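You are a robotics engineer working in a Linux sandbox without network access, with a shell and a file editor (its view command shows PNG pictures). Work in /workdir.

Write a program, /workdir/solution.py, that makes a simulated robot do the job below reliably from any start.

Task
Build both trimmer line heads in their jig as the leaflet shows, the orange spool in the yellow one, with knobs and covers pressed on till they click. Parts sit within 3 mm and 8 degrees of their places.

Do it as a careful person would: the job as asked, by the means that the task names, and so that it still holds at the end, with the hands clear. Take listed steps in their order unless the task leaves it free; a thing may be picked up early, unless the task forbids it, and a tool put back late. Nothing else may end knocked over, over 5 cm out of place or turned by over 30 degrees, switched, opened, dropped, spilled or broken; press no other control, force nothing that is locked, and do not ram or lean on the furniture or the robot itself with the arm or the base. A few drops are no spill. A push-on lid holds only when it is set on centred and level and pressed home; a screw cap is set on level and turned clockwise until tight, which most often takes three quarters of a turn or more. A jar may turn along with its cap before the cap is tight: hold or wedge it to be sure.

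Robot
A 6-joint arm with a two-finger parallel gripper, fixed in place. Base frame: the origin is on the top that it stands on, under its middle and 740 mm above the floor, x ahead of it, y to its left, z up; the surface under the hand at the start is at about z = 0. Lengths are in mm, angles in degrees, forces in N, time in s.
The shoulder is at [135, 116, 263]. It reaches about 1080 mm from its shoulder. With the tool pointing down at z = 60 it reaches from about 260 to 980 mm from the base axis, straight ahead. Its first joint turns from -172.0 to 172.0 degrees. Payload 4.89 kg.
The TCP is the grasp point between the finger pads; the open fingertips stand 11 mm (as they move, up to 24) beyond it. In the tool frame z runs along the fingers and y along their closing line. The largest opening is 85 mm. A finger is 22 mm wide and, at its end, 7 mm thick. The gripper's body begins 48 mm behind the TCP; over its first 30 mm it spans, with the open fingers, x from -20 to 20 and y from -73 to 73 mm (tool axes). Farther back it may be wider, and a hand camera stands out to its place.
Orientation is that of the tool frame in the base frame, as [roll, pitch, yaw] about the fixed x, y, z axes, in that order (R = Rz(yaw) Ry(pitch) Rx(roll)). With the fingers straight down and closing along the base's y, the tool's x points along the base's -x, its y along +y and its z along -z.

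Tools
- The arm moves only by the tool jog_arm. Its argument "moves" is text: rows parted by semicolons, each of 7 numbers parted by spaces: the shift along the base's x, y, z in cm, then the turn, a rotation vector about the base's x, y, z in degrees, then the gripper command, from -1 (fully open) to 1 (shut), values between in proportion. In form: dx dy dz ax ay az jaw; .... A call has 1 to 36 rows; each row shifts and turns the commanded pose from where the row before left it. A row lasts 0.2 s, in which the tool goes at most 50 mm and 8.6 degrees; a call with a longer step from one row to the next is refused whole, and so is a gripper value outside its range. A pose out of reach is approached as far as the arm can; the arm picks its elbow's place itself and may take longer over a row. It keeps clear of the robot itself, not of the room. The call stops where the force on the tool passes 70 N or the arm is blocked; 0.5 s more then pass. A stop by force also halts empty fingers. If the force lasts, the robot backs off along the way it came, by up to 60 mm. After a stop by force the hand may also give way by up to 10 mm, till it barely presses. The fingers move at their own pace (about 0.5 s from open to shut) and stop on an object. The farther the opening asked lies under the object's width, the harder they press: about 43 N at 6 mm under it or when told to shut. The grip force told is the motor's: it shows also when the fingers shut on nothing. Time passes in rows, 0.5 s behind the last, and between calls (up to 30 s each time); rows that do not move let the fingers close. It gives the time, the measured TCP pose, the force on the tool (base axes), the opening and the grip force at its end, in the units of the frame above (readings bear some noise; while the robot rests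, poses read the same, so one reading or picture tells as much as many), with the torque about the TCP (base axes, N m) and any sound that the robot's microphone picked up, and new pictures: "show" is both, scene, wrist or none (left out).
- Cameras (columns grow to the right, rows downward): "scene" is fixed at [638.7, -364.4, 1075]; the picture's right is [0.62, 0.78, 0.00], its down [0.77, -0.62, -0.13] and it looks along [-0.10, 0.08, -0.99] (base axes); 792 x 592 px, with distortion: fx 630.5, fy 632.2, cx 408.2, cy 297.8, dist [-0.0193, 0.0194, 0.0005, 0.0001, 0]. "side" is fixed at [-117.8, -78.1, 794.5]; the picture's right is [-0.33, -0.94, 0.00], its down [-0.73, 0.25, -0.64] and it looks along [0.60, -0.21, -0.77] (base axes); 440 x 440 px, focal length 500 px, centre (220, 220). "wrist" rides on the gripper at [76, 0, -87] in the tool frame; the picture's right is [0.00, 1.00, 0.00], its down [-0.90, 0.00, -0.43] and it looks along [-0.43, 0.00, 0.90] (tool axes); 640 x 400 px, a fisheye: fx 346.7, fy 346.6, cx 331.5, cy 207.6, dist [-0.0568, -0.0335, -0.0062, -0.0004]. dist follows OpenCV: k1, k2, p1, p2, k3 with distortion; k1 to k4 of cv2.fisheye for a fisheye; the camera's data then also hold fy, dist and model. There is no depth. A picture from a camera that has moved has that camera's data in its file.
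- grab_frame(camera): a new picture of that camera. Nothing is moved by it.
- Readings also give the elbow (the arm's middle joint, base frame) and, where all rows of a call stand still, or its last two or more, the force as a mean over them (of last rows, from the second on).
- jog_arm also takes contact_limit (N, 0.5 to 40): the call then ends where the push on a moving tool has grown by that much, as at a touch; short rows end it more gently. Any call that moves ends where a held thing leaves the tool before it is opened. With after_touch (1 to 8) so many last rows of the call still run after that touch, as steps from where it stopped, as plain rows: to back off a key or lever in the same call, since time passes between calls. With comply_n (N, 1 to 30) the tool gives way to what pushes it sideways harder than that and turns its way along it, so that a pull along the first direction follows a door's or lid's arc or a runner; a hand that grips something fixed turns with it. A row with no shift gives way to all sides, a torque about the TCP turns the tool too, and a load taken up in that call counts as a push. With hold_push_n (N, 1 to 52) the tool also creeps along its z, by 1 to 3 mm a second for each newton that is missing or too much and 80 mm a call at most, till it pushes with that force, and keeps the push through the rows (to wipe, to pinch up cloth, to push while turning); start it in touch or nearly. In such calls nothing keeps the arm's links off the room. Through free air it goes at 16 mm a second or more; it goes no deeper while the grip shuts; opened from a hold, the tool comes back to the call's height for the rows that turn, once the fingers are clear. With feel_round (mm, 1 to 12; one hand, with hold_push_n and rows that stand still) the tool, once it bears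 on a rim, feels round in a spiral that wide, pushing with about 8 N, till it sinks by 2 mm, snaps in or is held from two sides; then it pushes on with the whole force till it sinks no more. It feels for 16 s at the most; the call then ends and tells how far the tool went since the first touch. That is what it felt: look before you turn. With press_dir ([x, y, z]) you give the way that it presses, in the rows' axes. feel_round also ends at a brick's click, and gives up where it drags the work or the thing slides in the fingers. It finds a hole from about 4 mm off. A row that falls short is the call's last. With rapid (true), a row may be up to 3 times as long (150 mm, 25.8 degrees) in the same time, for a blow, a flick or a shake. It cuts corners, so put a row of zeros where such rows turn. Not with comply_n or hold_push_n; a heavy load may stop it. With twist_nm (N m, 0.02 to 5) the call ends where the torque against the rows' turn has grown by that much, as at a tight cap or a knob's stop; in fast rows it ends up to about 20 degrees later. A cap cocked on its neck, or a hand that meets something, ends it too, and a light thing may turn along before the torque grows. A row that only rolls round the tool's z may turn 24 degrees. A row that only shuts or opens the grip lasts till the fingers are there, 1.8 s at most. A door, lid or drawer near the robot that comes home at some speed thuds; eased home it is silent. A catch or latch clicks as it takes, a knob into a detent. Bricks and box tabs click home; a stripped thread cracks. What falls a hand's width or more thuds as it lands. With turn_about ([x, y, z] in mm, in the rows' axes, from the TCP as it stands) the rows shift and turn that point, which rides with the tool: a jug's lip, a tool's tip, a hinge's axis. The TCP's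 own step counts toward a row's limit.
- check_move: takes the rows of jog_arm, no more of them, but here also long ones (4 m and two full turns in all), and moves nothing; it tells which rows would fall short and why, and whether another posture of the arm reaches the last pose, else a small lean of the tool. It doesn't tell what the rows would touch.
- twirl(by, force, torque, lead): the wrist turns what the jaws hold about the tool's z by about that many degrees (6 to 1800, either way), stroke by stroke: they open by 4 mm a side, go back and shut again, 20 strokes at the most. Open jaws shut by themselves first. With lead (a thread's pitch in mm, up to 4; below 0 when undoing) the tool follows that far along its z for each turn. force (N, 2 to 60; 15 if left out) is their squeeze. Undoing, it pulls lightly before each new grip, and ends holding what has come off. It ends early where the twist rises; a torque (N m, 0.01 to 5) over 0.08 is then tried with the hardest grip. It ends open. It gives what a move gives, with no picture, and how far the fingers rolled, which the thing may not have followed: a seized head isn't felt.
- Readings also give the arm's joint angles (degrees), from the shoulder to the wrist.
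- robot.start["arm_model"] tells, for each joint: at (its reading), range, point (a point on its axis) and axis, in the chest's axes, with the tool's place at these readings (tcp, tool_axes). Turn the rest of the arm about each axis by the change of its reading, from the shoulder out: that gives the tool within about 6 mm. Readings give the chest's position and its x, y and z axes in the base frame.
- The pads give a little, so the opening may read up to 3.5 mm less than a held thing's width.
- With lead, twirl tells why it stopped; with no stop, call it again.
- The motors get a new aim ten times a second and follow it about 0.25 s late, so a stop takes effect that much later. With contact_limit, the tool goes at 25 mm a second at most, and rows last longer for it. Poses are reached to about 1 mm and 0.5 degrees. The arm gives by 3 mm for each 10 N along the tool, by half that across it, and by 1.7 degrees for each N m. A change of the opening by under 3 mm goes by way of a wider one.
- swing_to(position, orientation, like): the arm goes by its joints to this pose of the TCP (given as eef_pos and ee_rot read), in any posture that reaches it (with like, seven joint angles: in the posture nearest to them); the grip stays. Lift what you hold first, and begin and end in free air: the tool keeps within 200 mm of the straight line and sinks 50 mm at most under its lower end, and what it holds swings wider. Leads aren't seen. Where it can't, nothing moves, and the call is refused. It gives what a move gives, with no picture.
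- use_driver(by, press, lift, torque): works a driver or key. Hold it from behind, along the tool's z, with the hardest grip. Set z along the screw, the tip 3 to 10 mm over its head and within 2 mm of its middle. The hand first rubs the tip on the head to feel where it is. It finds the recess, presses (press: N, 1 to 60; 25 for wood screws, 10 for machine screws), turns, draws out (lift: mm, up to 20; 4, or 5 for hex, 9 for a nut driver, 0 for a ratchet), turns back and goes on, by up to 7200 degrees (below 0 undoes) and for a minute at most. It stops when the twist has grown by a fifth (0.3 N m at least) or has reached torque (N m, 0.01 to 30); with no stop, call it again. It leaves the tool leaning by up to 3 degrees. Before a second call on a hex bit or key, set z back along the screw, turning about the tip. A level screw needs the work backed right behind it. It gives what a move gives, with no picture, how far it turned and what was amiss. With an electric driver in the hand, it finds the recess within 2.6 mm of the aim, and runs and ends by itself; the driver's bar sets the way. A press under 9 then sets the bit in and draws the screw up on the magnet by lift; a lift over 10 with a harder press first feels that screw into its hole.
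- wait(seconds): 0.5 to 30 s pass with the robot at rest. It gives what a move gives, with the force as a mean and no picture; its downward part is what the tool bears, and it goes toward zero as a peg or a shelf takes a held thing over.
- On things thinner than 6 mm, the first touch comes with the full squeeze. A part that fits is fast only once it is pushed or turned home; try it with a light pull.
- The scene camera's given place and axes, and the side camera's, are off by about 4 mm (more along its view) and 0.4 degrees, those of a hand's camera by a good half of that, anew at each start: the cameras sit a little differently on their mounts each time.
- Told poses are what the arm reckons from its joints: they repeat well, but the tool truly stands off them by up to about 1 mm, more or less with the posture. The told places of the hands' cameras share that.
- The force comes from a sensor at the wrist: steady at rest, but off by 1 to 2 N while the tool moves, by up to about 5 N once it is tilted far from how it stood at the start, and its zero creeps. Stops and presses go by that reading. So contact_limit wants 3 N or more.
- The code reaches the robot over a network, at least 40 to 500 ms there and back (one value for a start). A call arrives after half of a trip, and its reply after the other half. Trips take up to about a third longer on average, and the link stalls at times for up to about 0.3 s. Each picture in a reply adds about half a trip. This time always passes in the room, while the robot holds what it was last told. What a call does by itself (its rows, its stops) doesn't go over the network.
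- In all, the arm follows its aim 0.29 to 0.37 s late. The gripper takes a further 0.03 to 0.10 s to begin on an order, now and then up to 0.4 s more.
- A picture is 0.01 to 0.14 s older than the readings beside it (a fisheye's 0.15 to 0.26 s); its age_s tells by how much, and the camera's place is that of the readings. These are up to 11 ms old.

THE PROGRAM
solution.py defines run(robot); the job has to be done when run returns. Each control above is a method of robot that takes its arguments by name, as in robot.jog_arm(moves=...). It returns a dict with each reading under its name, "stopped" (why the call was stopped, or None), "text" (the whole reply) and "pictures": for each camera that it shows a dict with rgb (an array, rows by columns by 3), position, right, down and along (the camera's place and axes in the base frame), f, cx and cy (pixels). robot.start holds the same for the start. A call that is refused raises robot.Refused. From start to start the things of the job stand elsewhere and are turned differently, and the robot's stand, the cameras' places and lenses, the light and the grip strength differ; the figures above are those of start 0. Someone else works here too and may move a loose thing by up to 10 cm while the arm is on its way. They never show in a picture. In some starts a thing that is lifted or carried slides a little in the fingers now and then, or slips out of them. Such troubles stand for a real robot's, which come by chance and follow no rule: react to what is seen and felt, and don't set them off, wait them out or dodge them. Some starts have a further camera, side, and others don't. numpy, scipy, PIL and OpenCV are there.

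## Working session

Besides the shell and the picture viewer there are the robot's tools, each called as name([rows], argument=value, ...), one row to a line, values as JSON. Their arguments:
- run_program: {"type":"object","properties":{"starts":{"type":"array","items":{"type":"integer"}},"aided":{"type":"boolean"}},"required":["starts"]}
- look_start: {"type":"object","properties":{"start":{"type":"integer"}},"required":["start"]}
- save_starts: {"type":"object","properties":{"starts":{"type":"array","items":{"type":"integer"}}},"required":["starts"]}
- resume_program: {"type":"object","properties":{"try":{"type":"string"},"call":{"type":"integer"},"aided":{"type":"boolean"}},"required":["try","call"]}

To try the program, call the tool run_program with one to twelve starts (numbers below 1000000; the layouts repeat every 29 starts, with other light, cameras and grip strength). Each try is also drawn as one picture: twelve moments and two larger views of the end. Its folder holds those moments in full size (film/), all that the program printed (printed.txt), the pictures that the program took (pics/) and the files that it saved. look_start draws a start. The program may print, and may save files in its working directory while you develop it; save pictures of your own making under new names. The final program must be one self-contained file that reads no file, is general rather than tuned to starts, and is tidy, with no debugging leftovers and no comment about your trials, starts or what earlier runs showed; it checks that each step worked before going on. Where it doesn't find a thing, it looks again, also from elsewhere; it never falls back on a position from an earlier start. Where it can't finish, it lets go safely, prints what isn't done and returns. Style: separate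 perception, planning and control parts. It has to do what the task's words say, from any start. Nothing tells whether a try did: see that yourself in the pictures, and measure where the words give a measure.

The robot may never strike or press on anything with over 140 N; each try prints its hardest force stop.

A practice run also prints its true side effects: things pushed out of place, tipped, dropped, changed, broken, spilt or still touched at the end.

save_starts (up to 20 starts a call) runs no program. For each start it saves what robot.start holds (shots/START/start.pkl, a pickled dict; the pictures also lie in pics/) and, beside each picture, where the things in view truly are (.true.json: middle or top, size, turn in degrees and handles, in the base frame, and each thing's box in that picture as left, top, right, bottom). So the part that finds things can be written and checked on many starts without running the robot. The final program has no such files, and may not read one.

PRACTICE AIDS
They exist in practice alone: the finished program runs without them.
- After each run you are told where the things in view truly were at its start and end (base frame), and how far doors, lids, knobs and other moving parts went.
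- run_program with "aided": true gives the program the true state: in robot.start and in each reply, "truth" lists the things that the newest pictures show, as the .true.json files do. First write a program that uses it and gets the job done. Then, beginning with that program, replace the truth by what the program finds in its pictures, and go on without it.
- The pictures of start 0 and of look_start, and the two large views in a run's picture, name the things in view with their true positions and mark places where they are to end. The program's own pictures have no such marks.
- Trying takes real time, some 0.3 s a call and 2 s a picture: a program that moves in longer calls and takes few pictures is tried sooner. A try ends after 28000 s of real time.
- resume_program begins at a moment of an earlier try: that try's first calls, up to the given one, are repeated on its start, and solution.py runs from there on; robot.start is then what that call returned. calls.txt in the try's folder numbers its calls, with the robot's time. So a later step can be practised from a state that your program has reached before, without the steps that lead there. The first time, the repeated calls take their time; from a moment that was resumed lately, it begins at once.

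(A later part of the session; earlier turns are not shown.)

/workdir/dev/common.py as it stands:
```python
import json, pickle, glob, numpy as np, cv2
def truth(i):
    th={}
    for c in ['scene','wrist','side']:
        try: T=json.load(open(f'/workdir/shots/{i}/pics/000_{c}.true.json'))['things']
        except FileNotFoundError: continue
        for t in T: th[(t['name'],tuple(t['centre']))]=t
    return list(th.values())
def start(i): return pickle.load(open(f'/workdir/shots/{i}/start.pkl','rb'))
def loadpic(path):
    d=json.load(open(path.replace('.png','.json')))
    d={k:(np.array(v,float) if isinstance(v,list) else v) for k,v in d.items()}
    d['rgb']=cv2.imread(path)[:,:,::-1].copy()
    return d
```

run_program(starts=[164,165,166,167,168,169,170,171,172,173,174,175], aided=false)

```text
start 164: the program ran to its end; ended at 578 s after 379 calls; force stops 0; side effects: none; picture: runs/034_start164/film.png
truly, at the start (base frame, mm): line eyelet middle [568.0, -410.0, 8.0], turned 29.0 degrees; line eyelet middle [922.0, -279.0, 8.0], turned 60.0 degrees; yellow housing middle [808.0, -306.0, 17.0], turned -11.0 degrees; coil spring middle [720.0, -353.0, 8.0], turned 171.0 degrees; orange line spool middle [834.0, -444.0, 20.0], turned 47.0 degrees; line eyelet middle [332.0, -64.0, 8.0], turned 179.0 degrees; line eyelet middle [555.0, -193.0, 8.0], turned -113.0 degrees; red housing middle [616.0, -112.0, 17.0], turned 179.0 degrees; coil spring middle [280.0, -284.0, 8.0], turned -124.0 degrees; green line spool middle [282.0, -429.0, 20.0], turned -167.0 degrees; bump knob middle [739.0, -465.0, 12.0], turned 21.0 degrees; yellow cover middle [645.0, -451.0, 10.0], turned -180.0 degrees; bump knob middle [515.0, -139.0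, 12.0], turned -63.0 degrees; red cover middle [438.0, -421.0, 10.0], turned -69.0 degrees
truly, at the end (base frame, mm): line eyelet middle [658.0, -300.0, 31.0], turned 0.0 degrees; line eyelet middle [443.0, -300.0, 31.0], turned -1.0 degrees; yellow housing middle [619.0, -300.0, 27.0], turned 0.0 degrees; coil spring middle [619.0, -300.0, 22.0], turned 171.0 degrees; orange line spool middle [619.0, -300.0, 38.0], turned 5.0 degrees; line eyelet middle [522.0, -301.0, 31.0], turned 179.0 degrees; line eyelet middle [580.0, -300.0, 31.0], turned 180.0 degrees; red housing middle [482.0, -300.0, 27.0], turned 179.0 degrees; coil spring middle [482.0, -300.0, 22.0], turned -170.0 degrees; green line spool middle [482.0, -300.0, 38.0], turned 156.0 degrees; bump knob middle [619.0, -300.0, 56.0], turned 78.0 degrees; yellow cover middle [619.0, -300.0, 49.0], turned -95.0 degrees; bump knob middle [482.0, -300.0, 56.0], turned -109.0 degrees; red cover middle [482.0, -300.0, 49.0], turned -158.0 degrees; line head leaflet middle [608.0, -606.0, 133.0], turned 180.0 degrees
Both heads are built.

start 165: the program ran to its end; ended at 611 s after 404 calls; force stops 0; side effects: none; picture: runs/034_start165/film.png
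truly, at the start (base frame, mm): line eyelet middle [620.0, -129.0, 8.0], turned -33.0 degrees; line eyelet middle [758.0, -328.0, 8.0], turned -133.0 degrees; yellow housing middle [839.0, -189.0, 17.0], turned -67.0 degrees; coil spring middle [807.0, -310.0, 8.0], turned -13.0 degrees; orange line spool middle [509.0, -148.0, 20.0], turned -176.0 degrees; line eyelet middle [289.0, -196.0, 8.0], turned 58.0 degrees; line eyelet middle [373.0, -332.0, 8.0], turned 66.0 degrees; red housing middle [297.0, -328.0, 17.0], turned 177.0 degrees; coil spring middle [253.0, -121.0, 8.0], turned 145.0 degrees; green line spool middle [359.0, -203.0, 20.0], turned -135.0 degrees; bump knob middle [824.0, -545.0, 12.0], turned -166.0 degrees; yellow cover middle [645.0, -436.0, 10.0], turned -15.0 degrees; bump knob middle [298.0, -446.0, 12.0], turned 110.0 degrees; red cover middle [466.0, -435.0, 10.0], turned 178.0 degrees
truly, at the end (base frame, mm): line eyelet middle [522.0, -300.0, 31.0], turned 0.0 degrees; line eyelet middle [658.0, -299.0, 31.0], turned 180.0 degrees; yellow housing middle [618.0, -300.0, 27.0], turned 0.0 degrees; coil spring middle [618.0, -300.0, 22.0], turned -59.0 degrees; orange line spool middle [619.0, -300.0, 38.0], turned -101.0 degrees; line eyelet middle [444.0, -300.0, 31.0], turned 0.0 degrees; line eyelet middle [579.0, -300.0, 31.0], turned 0.0 degrees; red housing middle [483.0, -300.0, 27.0], turned -180.0 degrees; coil spring middle [483.0, -300.0, 22.0], turned 144.0 degrees; green line spool middle [483.0, -300.0, 38.0], turned -176.0 degrees; bump knob middle [483.0, -300.0, 56.0], turned 136.0 degrees; yellow cover middle [618.0, -300.0, 49.0], turned -62.0 degrees; bump knob middle [619.0, -300.0, 56.0], turned 66.0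 degrees; red cover middle [483.0, -300.0, 49.0], turned 133.0 degrees; line head leaflet middle [549.0, -612.0, 133.0], turned 178.0 degrees
Trying again with the eyelet of the red head: the eyelet does not sit in the fingers as it did.
Both heads are built.

start 166: the program ran to its end; ended at 588 s after 387 calls; force stops 0; side effects: none; picture: runs/034_start166/film.png
truly, at the start (base frame, mm): line eyelet middle [624.0, -166.0, 8.0], turned 21.0 degrees; line eyelet middle [687.0, -176.0, 8.0], turned 83.0 degrees; yellow housing middle [787.0, -193.0, 17.0], turned 85.0 degrees; coil spring middle [937.0, -282.0, 8.0], turned -61.0 degrees; orange line spool middle [836.0, -367.0, 20.0], turned 172.0 degrees; line eyelet middle [400.0, -465.0, 8.0], turned -108.0 degrees; line eyelet middle [256.0, -401.0, 8.0], turned -94.0 degrees; red housing middle [509.0, -121.0, 17.0], turned -93.0 degrees; coil spring middle [323.0, -310.0, 8.0], turned -15.0 degrees; green line spool middle [220.0, -260.0, 20.0], turned -90.0 degrees; bump knob middle [906.0, -113.0, 12.0], turned 97.0 degrees; yellow cover middle [648.0, -434.0, 10.0], turned -176.0 degrees; bump knob middle [382.0, -208.0, 12.0], turned -135.0 degrees; red cover middle [511.0, -424.0, 10.0], turned -132.0 degrees; line head leaflet middle [518.0, -616.0, 133.0], turned -177.0 degrees
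truly, at the end (base frame, mm): line eyelet middle [579.0, -299.0, 31.0], turned -1.0 degrees; line eyelet middle [658.0, -301.0, 31.0], turned 0.0 degrees; yellow housing middle [618.0, -300.0, 27.0], turned -1.0 degrees; coil spring middle [482.0, -300.0, 22.0], turned -151.0 degrees; orange line spool middle [618.0, -301.0, 38.0], turned 126.0 degrees; line eyelet middle [522.0, -300.0, 31.0], turned 179.0 degrees; line eyelet middle [443.0, -299.0, 31.0], turned 179.0 degrees; red housing middle [482.0, -300.0, 27.0], turned 179.0 degrees; coil spring middle [618.0, -300.0, 22.0], turned -61.0 degrees; green line spool middle [482.0, -300.0, 38.0], turned -136.0 degrees; bump knob middle [482.0, -300.0, 56.0], turned 97.0 degrees; yellow cover middle [618.0, -300.0, 49.0], turned 134.0 degrees; bump knob middle [618.0, -301.0, 56.0], turned -105.0 degrees; red cover middle [482.0, -300.0, 49.0], turned -45.0 degrees; line head leaflet middle [518.0, -616.0, 133.0], turned -177.0 degrees
Trying again with the eyelet of the yellow head: the eyelet has moved.
Trying again with the green spool of the red head: the green spool does not sit in the fingers as it did.
Both heads are built.

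start 167: the program ran to its end; ended at 710 s after 449 calls; force stops 0; side effects: none; picture: runs/034_start167/film.png
truly, at the start (base frame, mm): line eyelet middle [667.0, -433.0, 8.0], turned 57.0 degrees; line eyelet middle [602.0, -172.0, 8.0], turned 64.0 degrees; yellow housing middle [738.0, -129.0, 17.0], turned 47.0 degrees; coil spring middle [728.0, -223.0, 8.0], turned 115.0 degrees; orange line spool middle [854.0, -295.0, 20.0], turned 38.0 degrees; line eyelet middle [320.0, -329.0, 8.0], turned -83.0 degrees; line eyelet middle [280.0, -349.0, 8.0], turned -20.0 degrees; red housing middle [291.0, -213.0, 17.0], turned -8.0 degrees; coil spring middle [176.0, -458.0, 8.0], turned -92.0 degrees; green line spool middle [513.0, -108.0, 20.0], turned 11.0 degrees; bump knob middle [752.0, -442.0, 12.0], turned -35.0 degrees; yellow cover middle [930.0, -465.0, 10.0], turned -56.0 degrees; bump knob middle [363.0, -410.0, 12.0], turned 9.0 degrees; red cover middle [573.0, -433.0, 10.0], turned 99.0 degrees
truly, at the end (base frame, mm): line eyelet middle [658.0, -300.0, 31.0], turned -1.0 degrees; line eyelet middle [579.0, -299.0, 31.0], turned -1.0 degrees; yellow housing middle [619.0, -300.0, 27.0], turned 0.0 degrees; coil spring middle [619.0, -300.0, 22.0], turned 70.0 degrees; orange line spool middle [619.0, -300.0, 38.0], turned -8.0 degrees; line eyelet middle [521.0, -300.0, 31.0], turned 0.0 degrees; line eyelet middle [443.0, -300.0, 31.0], turned 0.0 degrees; red housing middle [482.0, -300.0, 27.0], turned 0.0 degrees; coil spring middle [482.0, -300.0, 22.0], turned -92.0 degrees; green line spool middle [482.0, -300.0, 38.0], turned -34.0 degrees; bump knob middle [619.0, -300.0, 56.0], turned -78.0 degrees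; yellow cover middle [619.0, -300.0, 49.0], turned -63.0 degrees; bump knob middle [482.0, -300.0, 56.0], turned -36.0 degrees; red cover middle [482.0, -300.0, 49.0], turned 10.0 degrees; line head leaflet middle [550.0, -603.0, 133.0], turned -180.0 degrees
Trying again with the eyelet of the red head: the eyelet has slipped out.
Trying again with the yellow cover of the yellow head: the yellow cover has slipped out.
Both heads are built.

start 168: the program ran to its end; ended at 582 s after 399 calls; force stops 0; side effects: none; picture: runs/034_start168/film.png
truly, at the start (base frame, mm): line eyelet middle [480.0, -140.0, 8.0], turned 97.0 degrees; line eyelet middle [834.0, -201.0, 8.0], turned 69.0 degrees; yellow housing middle [792.0, -116.0, 17.0], turned -117.0 degrees; coil spring middle [663.0, -75.0, 8.0], turned 132.0 degrees; orange line spool middle [883.0, -446.0, 20.0], turned 158.0 degrees; line eyelet middle [307.0, -325.0, 8.0], turned 64.0 degrees; line eyelet middle [175.0, -278.0, 8.0], turned 173.0 degrees; red housing middle [292.0, -129.0, 17.0], turned 138.0 degrees; coil spring middle [285.0, -231.0, 8.0], turned -150.0 degrees; green line spool middle [454.0, -76.0, 20.0], turned 1.0 degrees; bump knob middle [516.0, -405.0, 12.0], turned 20.0 degrees; yellow cover middle [782.0, -279.0, 10.0], turned 169.0 degrees; bump knob middle [272.0, -470.0, 12.0], turned -123.0 degrees; red cover middle [398.0, -381.0, 10.0], turned 156.0 degrees; line head leaflet middle [545.0, -565.0, 133.0], turned 178.0 degrees
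truly, at the end (base frame, mm): line eyelet middle [579.0, -250.0, 31.0], turned 180.0 degrees; line eyelet middle [657.0, -250.0, 31.0], turned 0.0 degrees; yellow housing middle [618.0, -250.0, 27.0], turned 180.0 degrees; coil spring middle [618.0, -250.0, 22.0], turned 86.0 degrees; orange line spool middle [618.0, -250.0, 38.0], turned 141.0 degrees; line eyelet middle [522.0, -250.0, 31.0], turned -1.0 degrees; line eyelet middle [444.0, -250.0, 31.0], turned 179.0 degrees; red housing middle [483.0, -250.0, 27.0], turned 180.0 degrees; coil spring middle [483.0, -250.0, 22.0], turned 164.0 degrees; green line spool middle [483.0, -250.0, 38.0], turned -44.0 degrees; bump knob middle [618.0, -250.0, 56.0], turned -27.0 degrees; yellow cover middle [618.0, -250.0, 49.0], turned 122.0 degrees; bump knob middle [483.0, -250.0, 56.0], turned -134.0 degrees; red cover middle [483.0, -250.0, 49.0], turned 111.0 degrees; line head leaflet middle [545.0, -565.0, 133.0], turned 178.0 degrees
Both heads are built.

start 169: the program ran to its end; ended at 621 s after 382 calls; force stops 0; side effects: none; picture: runs/034_start169/film.png
truly, at the start (base frame, mm): line eyelet middle [716.0, -278.0, 8.0], turned -90.0 degrees; line eyelet middle [861.0, -413.0, 8.0], turned 59.0 degrees; yellow housing middle [868.0, -296.0, 17.0], turned -178.0 degrees; coil spring middle [821.0, -157.0, 8.0], turned -15.0 degrees; orange line spool middle [824.0, -592.0, 20.0], turned 167.0 degrees; line eyelet middle [184.0, -344.0, 8.0], turned -130.0 degrees; line eyelet middle [251.0, -211.0, 8.0], turned -59.0 degrees; red housing middle [585.0, -141.0, 17.0], turned -17.0 degrees; coil spring middle [422.0, -175.0, 8.0], turned 90.0 degrees; green line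 spool middle [236.0, -558.0, 20.0], turned -76.0 degrees; bump knob middle [767.0, -42.0, 12.0], turned 18.0 degrees; yellow cover middle [638.0, -449.0, 10.0], turned -1.0 degrees; bump knob middle [489.0, -127.0, 12.0], turned 103.0 degrees; red cover middle [459.0, -436.0, 10.0], turned -76.0 degrees; line head leaflet middle [531.0, -618.0, 133.0], turned 179.0 degrees
truly, at the end (base frame, mm): line eyelet middle [658.0, -300.0, 31.0], turned 180.0 degrees; line eyelet middle [522.0, -300.0, 31.0], turned -1.0 degrees; yellow housing middle [619.0, -300.0, 27.0], turned 180.0 degrees; coil spring middle [619.0, -300.0, 22.0], turned -61.0 degrees; orange line spool middle [619.0, -300.0, 38.0], turned 78.0 degrees; line eyelet middle [443.0, -299.0, 31.0], turned 179.0 degrees; red housing middle [482.0, -300.0, 27.0], turned -1.0 degrees; coil spring middle [482.0, -300.0, 22.0], turned 31.0 degrees; green line spool middle [482.0, -300.0, 38.0], turned -84.0 degrees; bump knob middle [482.0, -300.0, 56.0], turned 15.0 degrees; yellow cover middle [619.0, -300.0, 49.0], turned -50.0 degrees; bump knob middle [619.0, -300.0, 56.0], turned 56.0 degrees; red cover middle [482.0, -300.0, 49.0], turned -124.0 degrees; line head leaflet middle [531.0, -618.0, 133.0], turned 179.0 degrees
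Both heads are built.

start 170: the program ran to its end; ended at 307 s after 113 calls; force stops 0; side effects: none; picture: runs/034_start170/film.png
truly, at the start (base frame, mm): line eyelet middle [437.0, 16.0, 8.0], turned 142.0 degrees; line eyelet middle [371.0, -139.0, 8.0], turned 150.0 degrees; yellow housing middle [153.0, -399.0, 17.0], turned -62.0 degrees; coil spring middle [492.0, -337.0, 8.0], turned -96.0 degrees; orange line spool middle [201.0, -135.0, 20.0], turned -173.0 degrees; line eyelet middle [262.0, -715.0, 8.0], turned -35.0 degrees; line eyelet middle [413.0, -637.0, 8.0], turned 76.0 degrees; red housing middle [127.0, -631.0, 17.0], turned -28.0 degrees; coil spring middle [263.0, -768.0, 8.0], turned -66.0 degrees; green line spool middle [464.0, -547.0, 20.0], turned -98.0 degrees; bump knob middle [172.0, -224.0, 12.0], turned 154.0 degrees; yellow cover middle [475.0, -77.0, 10.0], turned -96.0 degrees; bump knob middle [358.0, -581.0, 12.0], turned -122.0 degrees; red cover middle [429.0, -434.0, 10.0], turned 32.0 degrees; line head leaflet middle [626.0, -422.0, 133.0], turned -89.0 degrees
truly, at the end (base frame, mm): line eyelet middle [437.0, 16.0, 8.0], turned 142.0 degrees; line eyelet middle [371.0, -139.0, 8.0], turned 150.0 degrees; yellow housing middle [153.0, -399.0, 17.0], turned -62.0 degrees; coil spring middle [492.0, -337.0, 8.0], turned -96.0 degrees; orange line spool middle [201.0, -135.0, 20.0], turned -173.0 degrees; line eyelet middle [262.0, -715.0, 8.0], turned -35.0 degrees; line eyelet middle [413.0, -637.0, 8.0], turned 76.0 degrees; red housing middle [127.0, -631.0, 17.0], turned -28.0 degrees; coil spring middle [263.0, -768.0, 8.0], turned -66.0 degrees; green line spool middle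 [464.0, -547.0, 20.0], turned -98.0 degrees; bump knob middle [172.0, -224.0, 12.0], turned 154.0 degrees; yellow cover middle [475.0, -77.0, 10.0], turned -96.0 degrees; bump knob middle [358.0, -581.0, 12.0], turned -122.0 degrees; red cover middle [429.0, -434.0, 10.0], turned 32.0 degrees; line head leaflet middle [626.0, -422.0, 133.0], turned -89.0 degrees
Stopped: no housing was found that the hand can take.
Not done: yellow housing of the yellow head; red housing of the red head; eyelet of the yellow head; eyelet of the yellow head; eyelet of the red head; eyelet of the red head; spring of the yellow head; spring of the red head; orange spool of the yellow head; green spool of the red head; knob of the yellow head; knob of the red head; yellow cover of the yellow head; red cover of the red head.

start 171: the program ran to its end; ended at 838 s after 487 calls; force stops 0; side effects: none; picture: runs/034_start171/film.png
truly, at the start (base frame, mm): line eyelet middle [724.0, -146.0, 8.0], turned -22.0 degrees; line eyelet middle [821.0, -328.0, 8.0], turned 85.0 degrees; yellow housing middle [778.0, -251.0, 17.0], turned 174.0 degrees; coil spring middle [833.0, -124.0, 8.0], turned 144.0 degrees; orange line spool middle [761.0, -387.0, 20.0], turned 168.0 degrees; line eyelet middle [361.0, -352.0, 8.0], turned -57.0 degrees; line eyelet middle [361.0, -425.0, 8.0], turned -20.0 degrees; red housing middle [327.0, -83.0, 17.0], turned -108.0 degrees; coil spring middle [320.0, -234.0, 8.0], turned 4.0 degrees; green line spool middle [543.0, -142.0, 20.0], turned -7.0 degrees; bump knob middle [962.0, -329.0, 12.0], turned 31.0 degrees; yellow cover middle [601.0, -436.0, 10.0], turned -91.0 degrees; bump knob middle [246.0, -444.0, 12.0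], turned 91.0 degrees; red cover middle [452.0, -442.0, 10.0], turned -170.0 degrees
truly, at the end (base frame, mm): line eyelet middle [579.0, -300.0, 31.0], turned 0.0 degrees; line eyelet middle [658.0, -300.0, 31.0], turned 0.0 degrees; yellow housing middle [619.0, -300.0, 27.0], turned 180.0 degrees; coil spring middle [483.0, -300.0, 22.0], turned 144.0 degrees; orange line spool middle [619.0, -300.0, 38.0], turned 126.0 degrees; line eyelet middle [444.0, -300.0, 31.0], turned 0.0 degrees; line eyelet middle [522.0, -300.0, 31.0], turned 0.0 degrees; red housing middle [483.0, -300.0, 27.0], turned -180.0 degrees; coil spring middle [619.0, -301.0, 22.0], turned -115.0 degrees; green line spool middle [483.0, -301.0, 38.0], turned 68.0 degrees; bump knob middle [619.0, -300.0, 56.0], turned -93.0 degrees; yellow cover middle [619.0, -300.0, 49.0], turned -139.0 degrees; bump knob middle [483.0, -301.0, 56.0], turned 83.0 degrees; red cover middle [483.0, -300.0, 49.0], turned 142.0 degrees; line head leaflet middle [512.0, -620.0, 133.0], turned -178.0 degrees
Trying again with the red housing of the red head: the red housing has slipped out.
Trying again with the eyelet of the yellow head: the eyelet has slipped out.
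Trying again with the eyelet of the yellow head: the eyelet does not sit in the fingers as it did.
Trying again with the spring of the yellow head: the spring does not sit in the fingers as it did.
Both heads are built.

start 172: the program ran to its end; ended at 647 s after 427 calls; force stops 0; side effects: none; picture: runs/034_start172/film.png
truly, at the start (base frame, mm): line eyelet middle [963.0, -187.0, 8.0], turned 168.0 degrees; line eyelet middle [853.0, -300.0, 8.0], turned 65.0 degrees; yellow housing middle [839.0, -526.0, 17.0], turned -4.0 degrees; coil spring middle [861.0, -220.0, 8.0], turned 79.0 degrees; orange line spool middle [780.0, -339.0, 20.0], turned 124.0 degrees; line eyelet middle [239.0, -324.0, 8.0], turned -146.0 degrees; line eyelet middle [368.0, -139.0, 8.0], turned 152.0 degrees; red housing middle [261.0, -123.0, 17.0], turned 178.0 degrees; coil spring middle [208.0, -383.0, 8.0], turned -3.0 degrees; green line spool middle [377.0, -278.0, 20.0], turned 78.0 degrees; bump knob middle [747.0, -95.0, 12.0], turned -25.0 degrees; yellow cover middle [651.0, -427.0, 10.0], turned -19.0 degrees; bump knob middle [154.0, -308.0, 12.0], turned -150.0 degrees; red cover middle [428.0, -440.0, 10.0], turned 173.0 degrees
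truly, at the end (base frame, mm): line eyelet middle [443.0, -300.0, 31.0], turned -180.0 degrees; line eyelet middle [658.0, -300.0, 31.0], turned 0.0 degrees; yellow housing middle [619.0, -300.0, 27.0], turned 0.0 degrees; coil spring middle [619.0, -300.0, 22.0], turned 77.0 degrees; orange line spool middle [619.0, -300.0, 38.0], turned 77.0 degrees; line eyelet middle [522.0, -300.0, 31.0], turned -180.0 degrees; line eyelet middle [579.0, -300.0, 31.0], turned 179.0 degrees; red housing middle [483.0, -300.0, 27.0], turned -180.0 degrees; coil spring middle [483.0, -300.0, 22.0], turned -3.0 degrees; green line spool middle [483.0, -300.0, 38.0], turned 69.0 degrees; bump knob middle [619.0, -300.0, 56.0], turned -70.0 degrees; yellow cover middle [619.0, -300.0, 49.0], turned 67.0 degrees; bump knob middle [483.0, -300.0, 56.0], turned 150.0 degrees; red cover middle [483.0, -300.0, 49.0], turned 131.0 degrees; line head leaflet middle [495.0, -618.0, 133.0], turned 179.0 degrees
Trying again with the spring of the red head: the spring has moved.
Trying again with the red cover of the red head: the red cover does not sit in the fingers as it did.
Both heads are built.

start 173: the program ran to its end; ended at 779 s after 417 calls; force stops 0; side effects: none; picture: runs/034_start173/film.png
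truly, at the start (base frame, mm): line eyelet middle [693.0, -470.0, 8.0], turned -66.0 degrees; line eyelet middle [759.0, -593.0, 8.0], turned 26.0 degrees; yellow housing middle [688.0, -204.0, 17.0], turned -127.0 degrees; coil spring middle [504.0, -387.0, 8.0], turned -151.0 degrees; orange line spool middle [914.0, -306.0, 20.0], turned 98.0 degrees; line eyelet middle [322.0, -385.0, 8.0], turned -88.0 degrees; line eyelet middle [270.0, -407.0, 8.0], turned 133.0 degrees; red housing middle [505.0, -128.0, 17.0], turned 67.0 degrees; coil spring middle [238.0, -178.0, 8.0], turned -19.0 degrees; green line spool middle [292.0, -299.0, 20.0], turned -142.0 degrees; bump knob middle [755.0, -436.0, 12.0], turned -86.0 degrees; yellow cover middle [595.0, -451.0, 10.0], turned -180.0 degrees; bump knob middle [368.0, -207.0, 12.0], turned -160.0 degrees; red cover middle [401.0, -454.0, 10.0], turned 174.0 degrees
truly, at the end (base frame, mm): line eyelet middle [608.0, -299.0, 31.0], turned 0.0 degrees; line eyelet middle [393.0, -300.0, 31.0], turned 0.0 degrees; yellow housing middle [569.0, -300.0, 27.0], turned -180.0 degrees; coil spring middle [569.0, -300.0, 22.0], turned 118.0 degrees; orange line spool middle [569.0, -300.0, 38.0], turned 93.0 degrees; line eyelet middle [530.0, -300.0, 31.0], turned 0.0 degrees; line eyelet middle [472.0, -300.0, 31.0], turned -180.0 degrees; red housing middle [432.0, -300.0, 27.0], turned 0.0 degrees; coil spring middle [432.0, -301.0, 22.0], turned -19.0 degrees; green line spool middle [433.0, -300.0, 38.0], turned 174.0 degrees; bump knob middle [433.0, -300.0, 56.0], turned -130.0 degrees; yellow cover middle [569.0, -300.0, 49.0], turned 129.0 degrees; bump knob middle [569.0, -300.0, 56.0], turned -84.0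 degrees; red cover middle [432.0, -300.0, 49.0], turned 130.0 degrees; line head leaflet middle [486.0, -620.0, 133.0], turned -179.0 degrees
Trying again with the spring of the red head: the spring does not sit in the fingers as it did.
Both heads are built.

start 174: the program ran to its end; ended at 580 s after 356 calls; force stops 0; side effects: none; picture: runs/034_start174/film.png
truly, at the start (base frame, mm): line eyelet middle [576.0, -120.0, 8.0], turned 86.0 degrees; line eyelet middle [725.0, -218.0, 8.0], turned -117.0 degrees; yellow housing middle [875.0, -312.0, 17.0], turned -168.0 degrees; coil spring middle [699.0, -268.0, 8.0], turned 117.0 degrees; orange line spool middle [474.0, -86.0, 20.0], turned -105.0 degrees; line eyelet middle [383.0, -90.0, 8.0], turned 94.0 degrees; line eyelet middle [291.0, -318.0, 8.0], turned 54.0 degrees; red housing middle [351.0, -4.0, 17.0], turned -67.0 degrees; coil spring middle [203.0, -310.0, 8.0], turned -123.0 degrees; green line spool middle [289.0, -228.0, 20.0], turned 178.0 degrees; bump knob middle [650.0, -61.0, 12.0], turned -64.0 degrees; yellow cover middle [675.0, -398.0, 10.0], turned -80.0 degrees; bump knob middle [252.0, -363.0, 12.0], turned -90.0 degrees; red cover middle [532.0, -375.0, 10.0], turned -50.0 degrees; line head leaflet middle [383.0, -565.0, 133.0], turned -177.0 degrees
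truly, at the end (base frame, mm): line eyelet middle [529.0, -250.0, 31.0], turned 0.0 degrees; line eyelet middle [608.0, -250.0, 31.0], turned 180.0 degrees; yellow housing middle [568.0, -250.0, 27.0], turned 180.0 degrees; coil spring middle [569.0, -250.0, 22.0], turned 72.0 degrees; orange line spool middle [569.0, -249.0, 38.0], turned -148.0 degrees; line eyelet middle [393.0, -250.0, 31.0], turned 180.0 degrees; line eyelet middle [472.0, -250.0, 31.0], turned 0.0 degrees; red housing middle [432.0, -250.0, 27.0], turned 0.0 degrees; green line spool middle [432.0, -250.0, 38.0], turned 96.0 degrees; bump knob middle [569.0, -249.0, 56.0], turned -112.0 degrees; yellow cover middle [568.0, -250.0, 49.0], turned -131.0 degrees; bump knob middle [432.0, -250.0, 56.0], turned -135.0 degrees; red cover middle [432.0, -250.0, 49.0], turned 38.0 degrees; line head leaflet middle [383.0, -565.0, 133.0], turned -177.0 degrees
Both heads are built.

start 175: the program ran to its end; ended at 649 s after 407 calls; force stops 0; side effects: none; picture: runs/034_start175/film.png
truly, at the start (base frame, mm): line eyelet middle [851.0, -398.0, 8.0], turned 63.0 degrees; line eyelet middle [605.0, -443.0, 8.0], turned 179.0 degrees; yellow housing middle [681.0, -136.0, 17.0], turned -15.0 degrees; coil spring middle [722.0, -403.0, 8.0], turned 22.0 degrees; orange line spool middle [774.0, -282.0, 20.0], turned -83.0 degrees; line eyelet middle [162.0, -350.0, 8.0], turned -65.0 degrees; line eyelet middle [346.0, -352.0, 8.0], turned 152.0 degrees; red housing middle [373.0, -151.0, 17.0], turned -154.0 degrees; coil spring middle [369.0, -258.0, 8.0], turned -71.0 degrees; green line spool middle [272.0, -370.0, 20.0], turned 108.0 degrees; bump knob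 middle [861.0, -501.0, 12.0], turned 47.0 degrees; yellow cover middle [516.0, -120.0, 10.0], turned -128.0 degrees; bump knob middle [255.0, -540.0, 12.0], turned 172.0 degrees; red cover middle [464.0, -429.0, 10.0], turned 116.0 degrees; line head leaflet middle [537.0, -604.0, 133.0], turned -180.0 degrees
truly, at the end (base frame, mm): line eyelet middle [444.0, -300.0, 31.0], turned 0.0 degrees; line eyelet middle [658.0, -299.0, 31.0], turned -179.0 degrees; yellow housing middle [619.0, -300.0, 27.0], turned 0.0 degrees; coil spring middle [618.0, -300.0, 22.0], turned -158.0 degrees; orange line spool middle [619.0, -300.0, 38.0], turned -129.0 degrees; line eyelet middle [522.0, -300.0, 31.0], turned 0.0 degrees; line eyelet middle [579.0, -300.0, 31.0], turned -180.0 degrees; red housing middle [483.0, -300.0, 27.0], turned 180.0 degrees; coil spring middle [482.0, -300.0, 22.0], turned -70.0 degrees; green line spool middle [482.0, -300.0, 38.0], turned 63.0 degrees; bump knob middle [619.0, -300.0, 56.0], turned 39.0 degrees; yellow cover middle [619.0, -300.0, 49.0], turned -176.0 degrees; bump knob middle [482.0, -300.0, 56.0], turned 161.0 degrees; red cover middle [483.0, -300.0, 49.0], turned 28.0 degrees; line head leaflet middle [537.0, -604.0, 133.0], turned -180.0 degrees
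Trying again with the spring of the yellow head: the spring does not sit in the fingers as it did.
Trying again with the spring of the red head: the spring does not sit in the fingers as it did.
Both heads are built.
```

View /workdir/runs/034_start170/film.png

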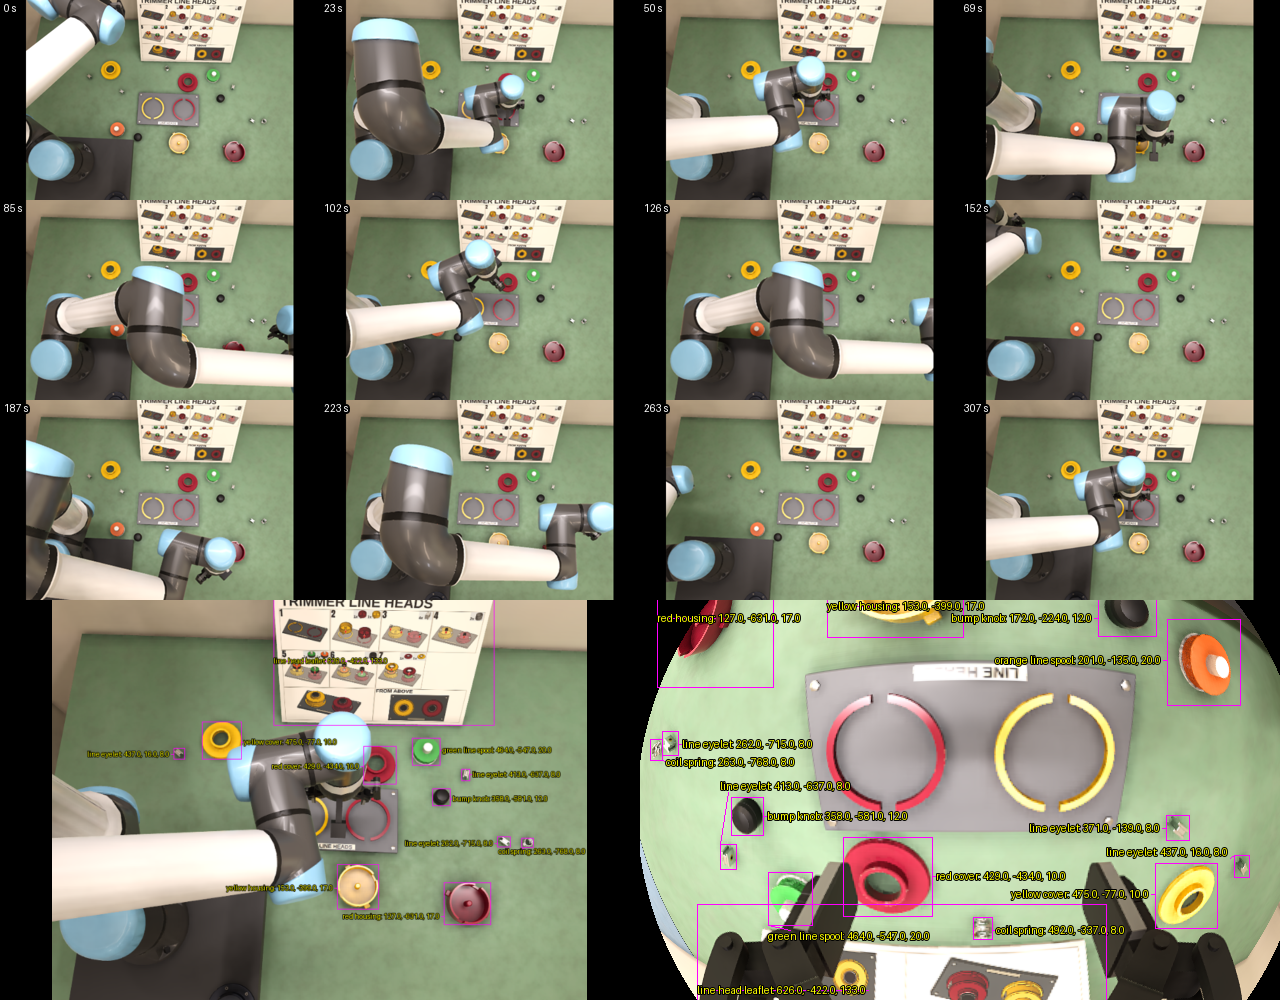

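```bash
cd /workdir; ls runs/034_start170 runs/034_start170/pics | head -80; cut -c1-220 runs/034_start170/calls.txt | head -60; cat dev/replay.py
```

```text
runs/034_start170:
calls.txt
film
film.png
pics
printed.txt
solution.py

runs/034_start170/pics:
000_scene.json
000_scene.png
000_side.json
000_side.png
000_wrist.json
000_wrist.png
003_wrist.json
003_wrist.png
006_wrist.json
006_wrist.png
008_wrist.json
008_wrist.png
011_wrist.json
011_wrist.png
013_wrist.json
013_wrist.png
016_wrist.json
016_wrist.png
018_wrist.json
018_wrist.png
021_wrist.json
021_wrist.png
023_wrist.json
023_wrist.png
026_wrist.json
026_wrist.png
029_wrist.json
029_wrist.png
032_wrist.json
032_wrist.png
034_wrist.json
034_wrist.png
037_wrist.json
037_wrist.png
040_wrist.json
040_wrist.png
042_wrist.json
042_wrist.png
045_wrist.json
045_wrist.png
049_wrist.json
049_wrist.png
052_wrist.json
052_wrist.png
054_wrist.json
054_wrist.png
057_wrist.json
057_wrist.png
060_wrist.json
060_wrist.png
062_wrist.json
062_wrist.png
065_wrist.json
065_wrist.png
067_wrist.json
067_wrist.png
071_wrist.json
071_wrist.png
074_wrist.json
074_wrist.png
077_wrist.json
077_wrist.png
079_wrist.json
079_wrist.png
082_wrist.json
082_wrist.png
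084_wrist.json
084_wrist.png
087_wrist.json
087_wrist.png
089_wrist.json
1 8.8 s jog_arm
2 10.0 s jog_arm
3 14.0 s jog_arm
4 15.1 s jog_arm
5 17.7 s jog_arm
6 18.9 s jog_arm
7 23.1 s jog_arm
8 24.2 s jog_arm
9 26.6 s jog_arm
10 27.8 s jog_arm
11 31.7 s jog_arm
12 32.9 s jog_arm
13 35.5 s jog_arm
14 36.7 s jog_arm
15 40.7 s jog_arm
16 41.8 s jog_arm
17 44.2 s jog_arm
18 45.6 s jog_arm
19 50.0 s jog_arm
20 51.3 s jog_arm
21 55.1 s jog_arm
22 56.2 s jog_arm
23 60.1 s jog_arm
24 61.3 s jog_arm
25 63.8 s jog_arm
26 65.0 s jog_arm
27 69.1 s jog_arm
28 70.3 s jog_arm
29 74.4 s jog_arm
30 75.6 s jog_arm
31 78.4 s jog_arm
32 79.6 s jog_arm
33 83.5 s jog_arm
34 84.7 s jog_arm
35 91.5 s jog_arm
36 92.7 s jog_arm
37 96.6 s jog_arm
38 97.8 s jog_arm
39 100.7 s jog_arm
40 101.8 s jog_arm
41 105.3 s jog_arm
42 106.5 s jog_arm
43 114.3 s jog_arm
44 115.5 s jog_arm
45 119.0 s jog_arm
46 120.2 s jog_arm
47 126.4 s jog_arm
48 127.7 s jog_arm
49 132.9 s jog_arm
50 134.2 s jog_arm
51 139.2 s jog_arm
52 140.4 s jog_arm
53 141.6 s jog_arm
54 147.8 s jog_arm
55 149.0 s jog_arm
56 152.0 s jog_arm
57 153.2 s jog_arm
58 158.8 s jog_arm
59 160.0 s jog_arm
60 163.8 s jog_arm
# replays a try's pictures to the dev build with an ideal robot
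import pickle, sys, os, glob, numpy as np
from common import loadpic
RUN=sys.argv[1]; N=RUN.split('start')[1]
os.makedirs('/tmp/rp',exist_ok=True); os.chdir('/tmp/rp')
for f in glob.glob('*.pkl'): os.remove(f)
exec(open('/workdir/solution.py').read())
D=f'/workdir/runs/{RUN}/pics/'
S=pickle.load(open(f'/workdir/shots/{N}/start.pkl','rb'))
S['pictures']={k:loadpic(D+f'000_{k}.png') for k in S['pictures']}
class Fake:
    class Refused(Exception): pass
    start=S
    def __init__(s):
        s.tool=Arm(s).tool; s.told=Arm(s).mount; s.o=85.; s.files=sorted(glob.glob(D+'*_wrist.png'))[1:]; s.held=False
        s.scenes=sorted(glob.glob(D+'*_scene.png'))[1:]
    def check_move(s,moves): return {'text':'ok'}
    def grab_frame(s,camera): return {'pictures':{camera:loadpic(s.scenes.pop(0))}}
    def jog_arm(s,moves,show=None,contact_limit=None,**k):
        for r in moves.split(';'):
            r=np.array(r.split(),float); t=pose(turn=r[3:6])@shifted(s.tool,-s.tool[:3,3]); s.tool=shifted(t,s.tool[:3,3]+10*r[:3])
        s.o=max((1-r[6])*42.5,W[0] if r[6]>0.99 else 0); pics={}
        if show:
            c=[loadpic(f) for f in s.files[:6]]; T=[told_camera(p)@inverse(s.told) for p in c]
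            d=[length(t[:3,3]-s.tool[:3,3])+length(turn_between(t,s.tool))+1.0*i for i,t in enumerate(T)]; i=int(np.argmin(d))
            note('PIC',s.files[i][-13:],round(d[i],1)); 
            if d[i]>40: print('diverged at',s.files[i][-13:],round(d[i]),s.tool[:3,3].round(),T[i][:3,3].round())
            pics={'wrist':c[i]}; s.tool=T[i]; s.files=s.files[i+1:] if len(s.files)<NF-9 else s.files[:i]+s.files[i+1:]
        return dict(clock=0,eef_pos=list(s.tool[:3,3].round(1)),ee_rot=list(Rotation.from_matrix(s.tool[:3,:3]).as_euler('xyz',degrees=True).round(2)),opening=s.o,grasp_force=0,force=0,stopped=None,pictures=pics,heard='snap')
W=[0]; NF=len(glob.glob(D+'*_wrist.png'))
_take=Builder.take
def take(self,part): W[0]=part.kind.grip_width; _take(self,part)
Builder.take=take
_co=Builder.carry_out
def co(self,step): print(step,[(str(p),p.middle[:2].round().tolist(),round(p.grain,2)) for p in self.room.loose if p.kind.radius>40 or length(p.middle[:2]-(464,-427))<80],self.scout.dropped,flush=True); _co(self,step)
Builder.carry_out=co
Builder.has_slid=lambda s,v: False
Builder.is_home=lambda s,step,p: (step.kind.name=='housing' and s.arm.look(),True)[1]
run(Fake())
```

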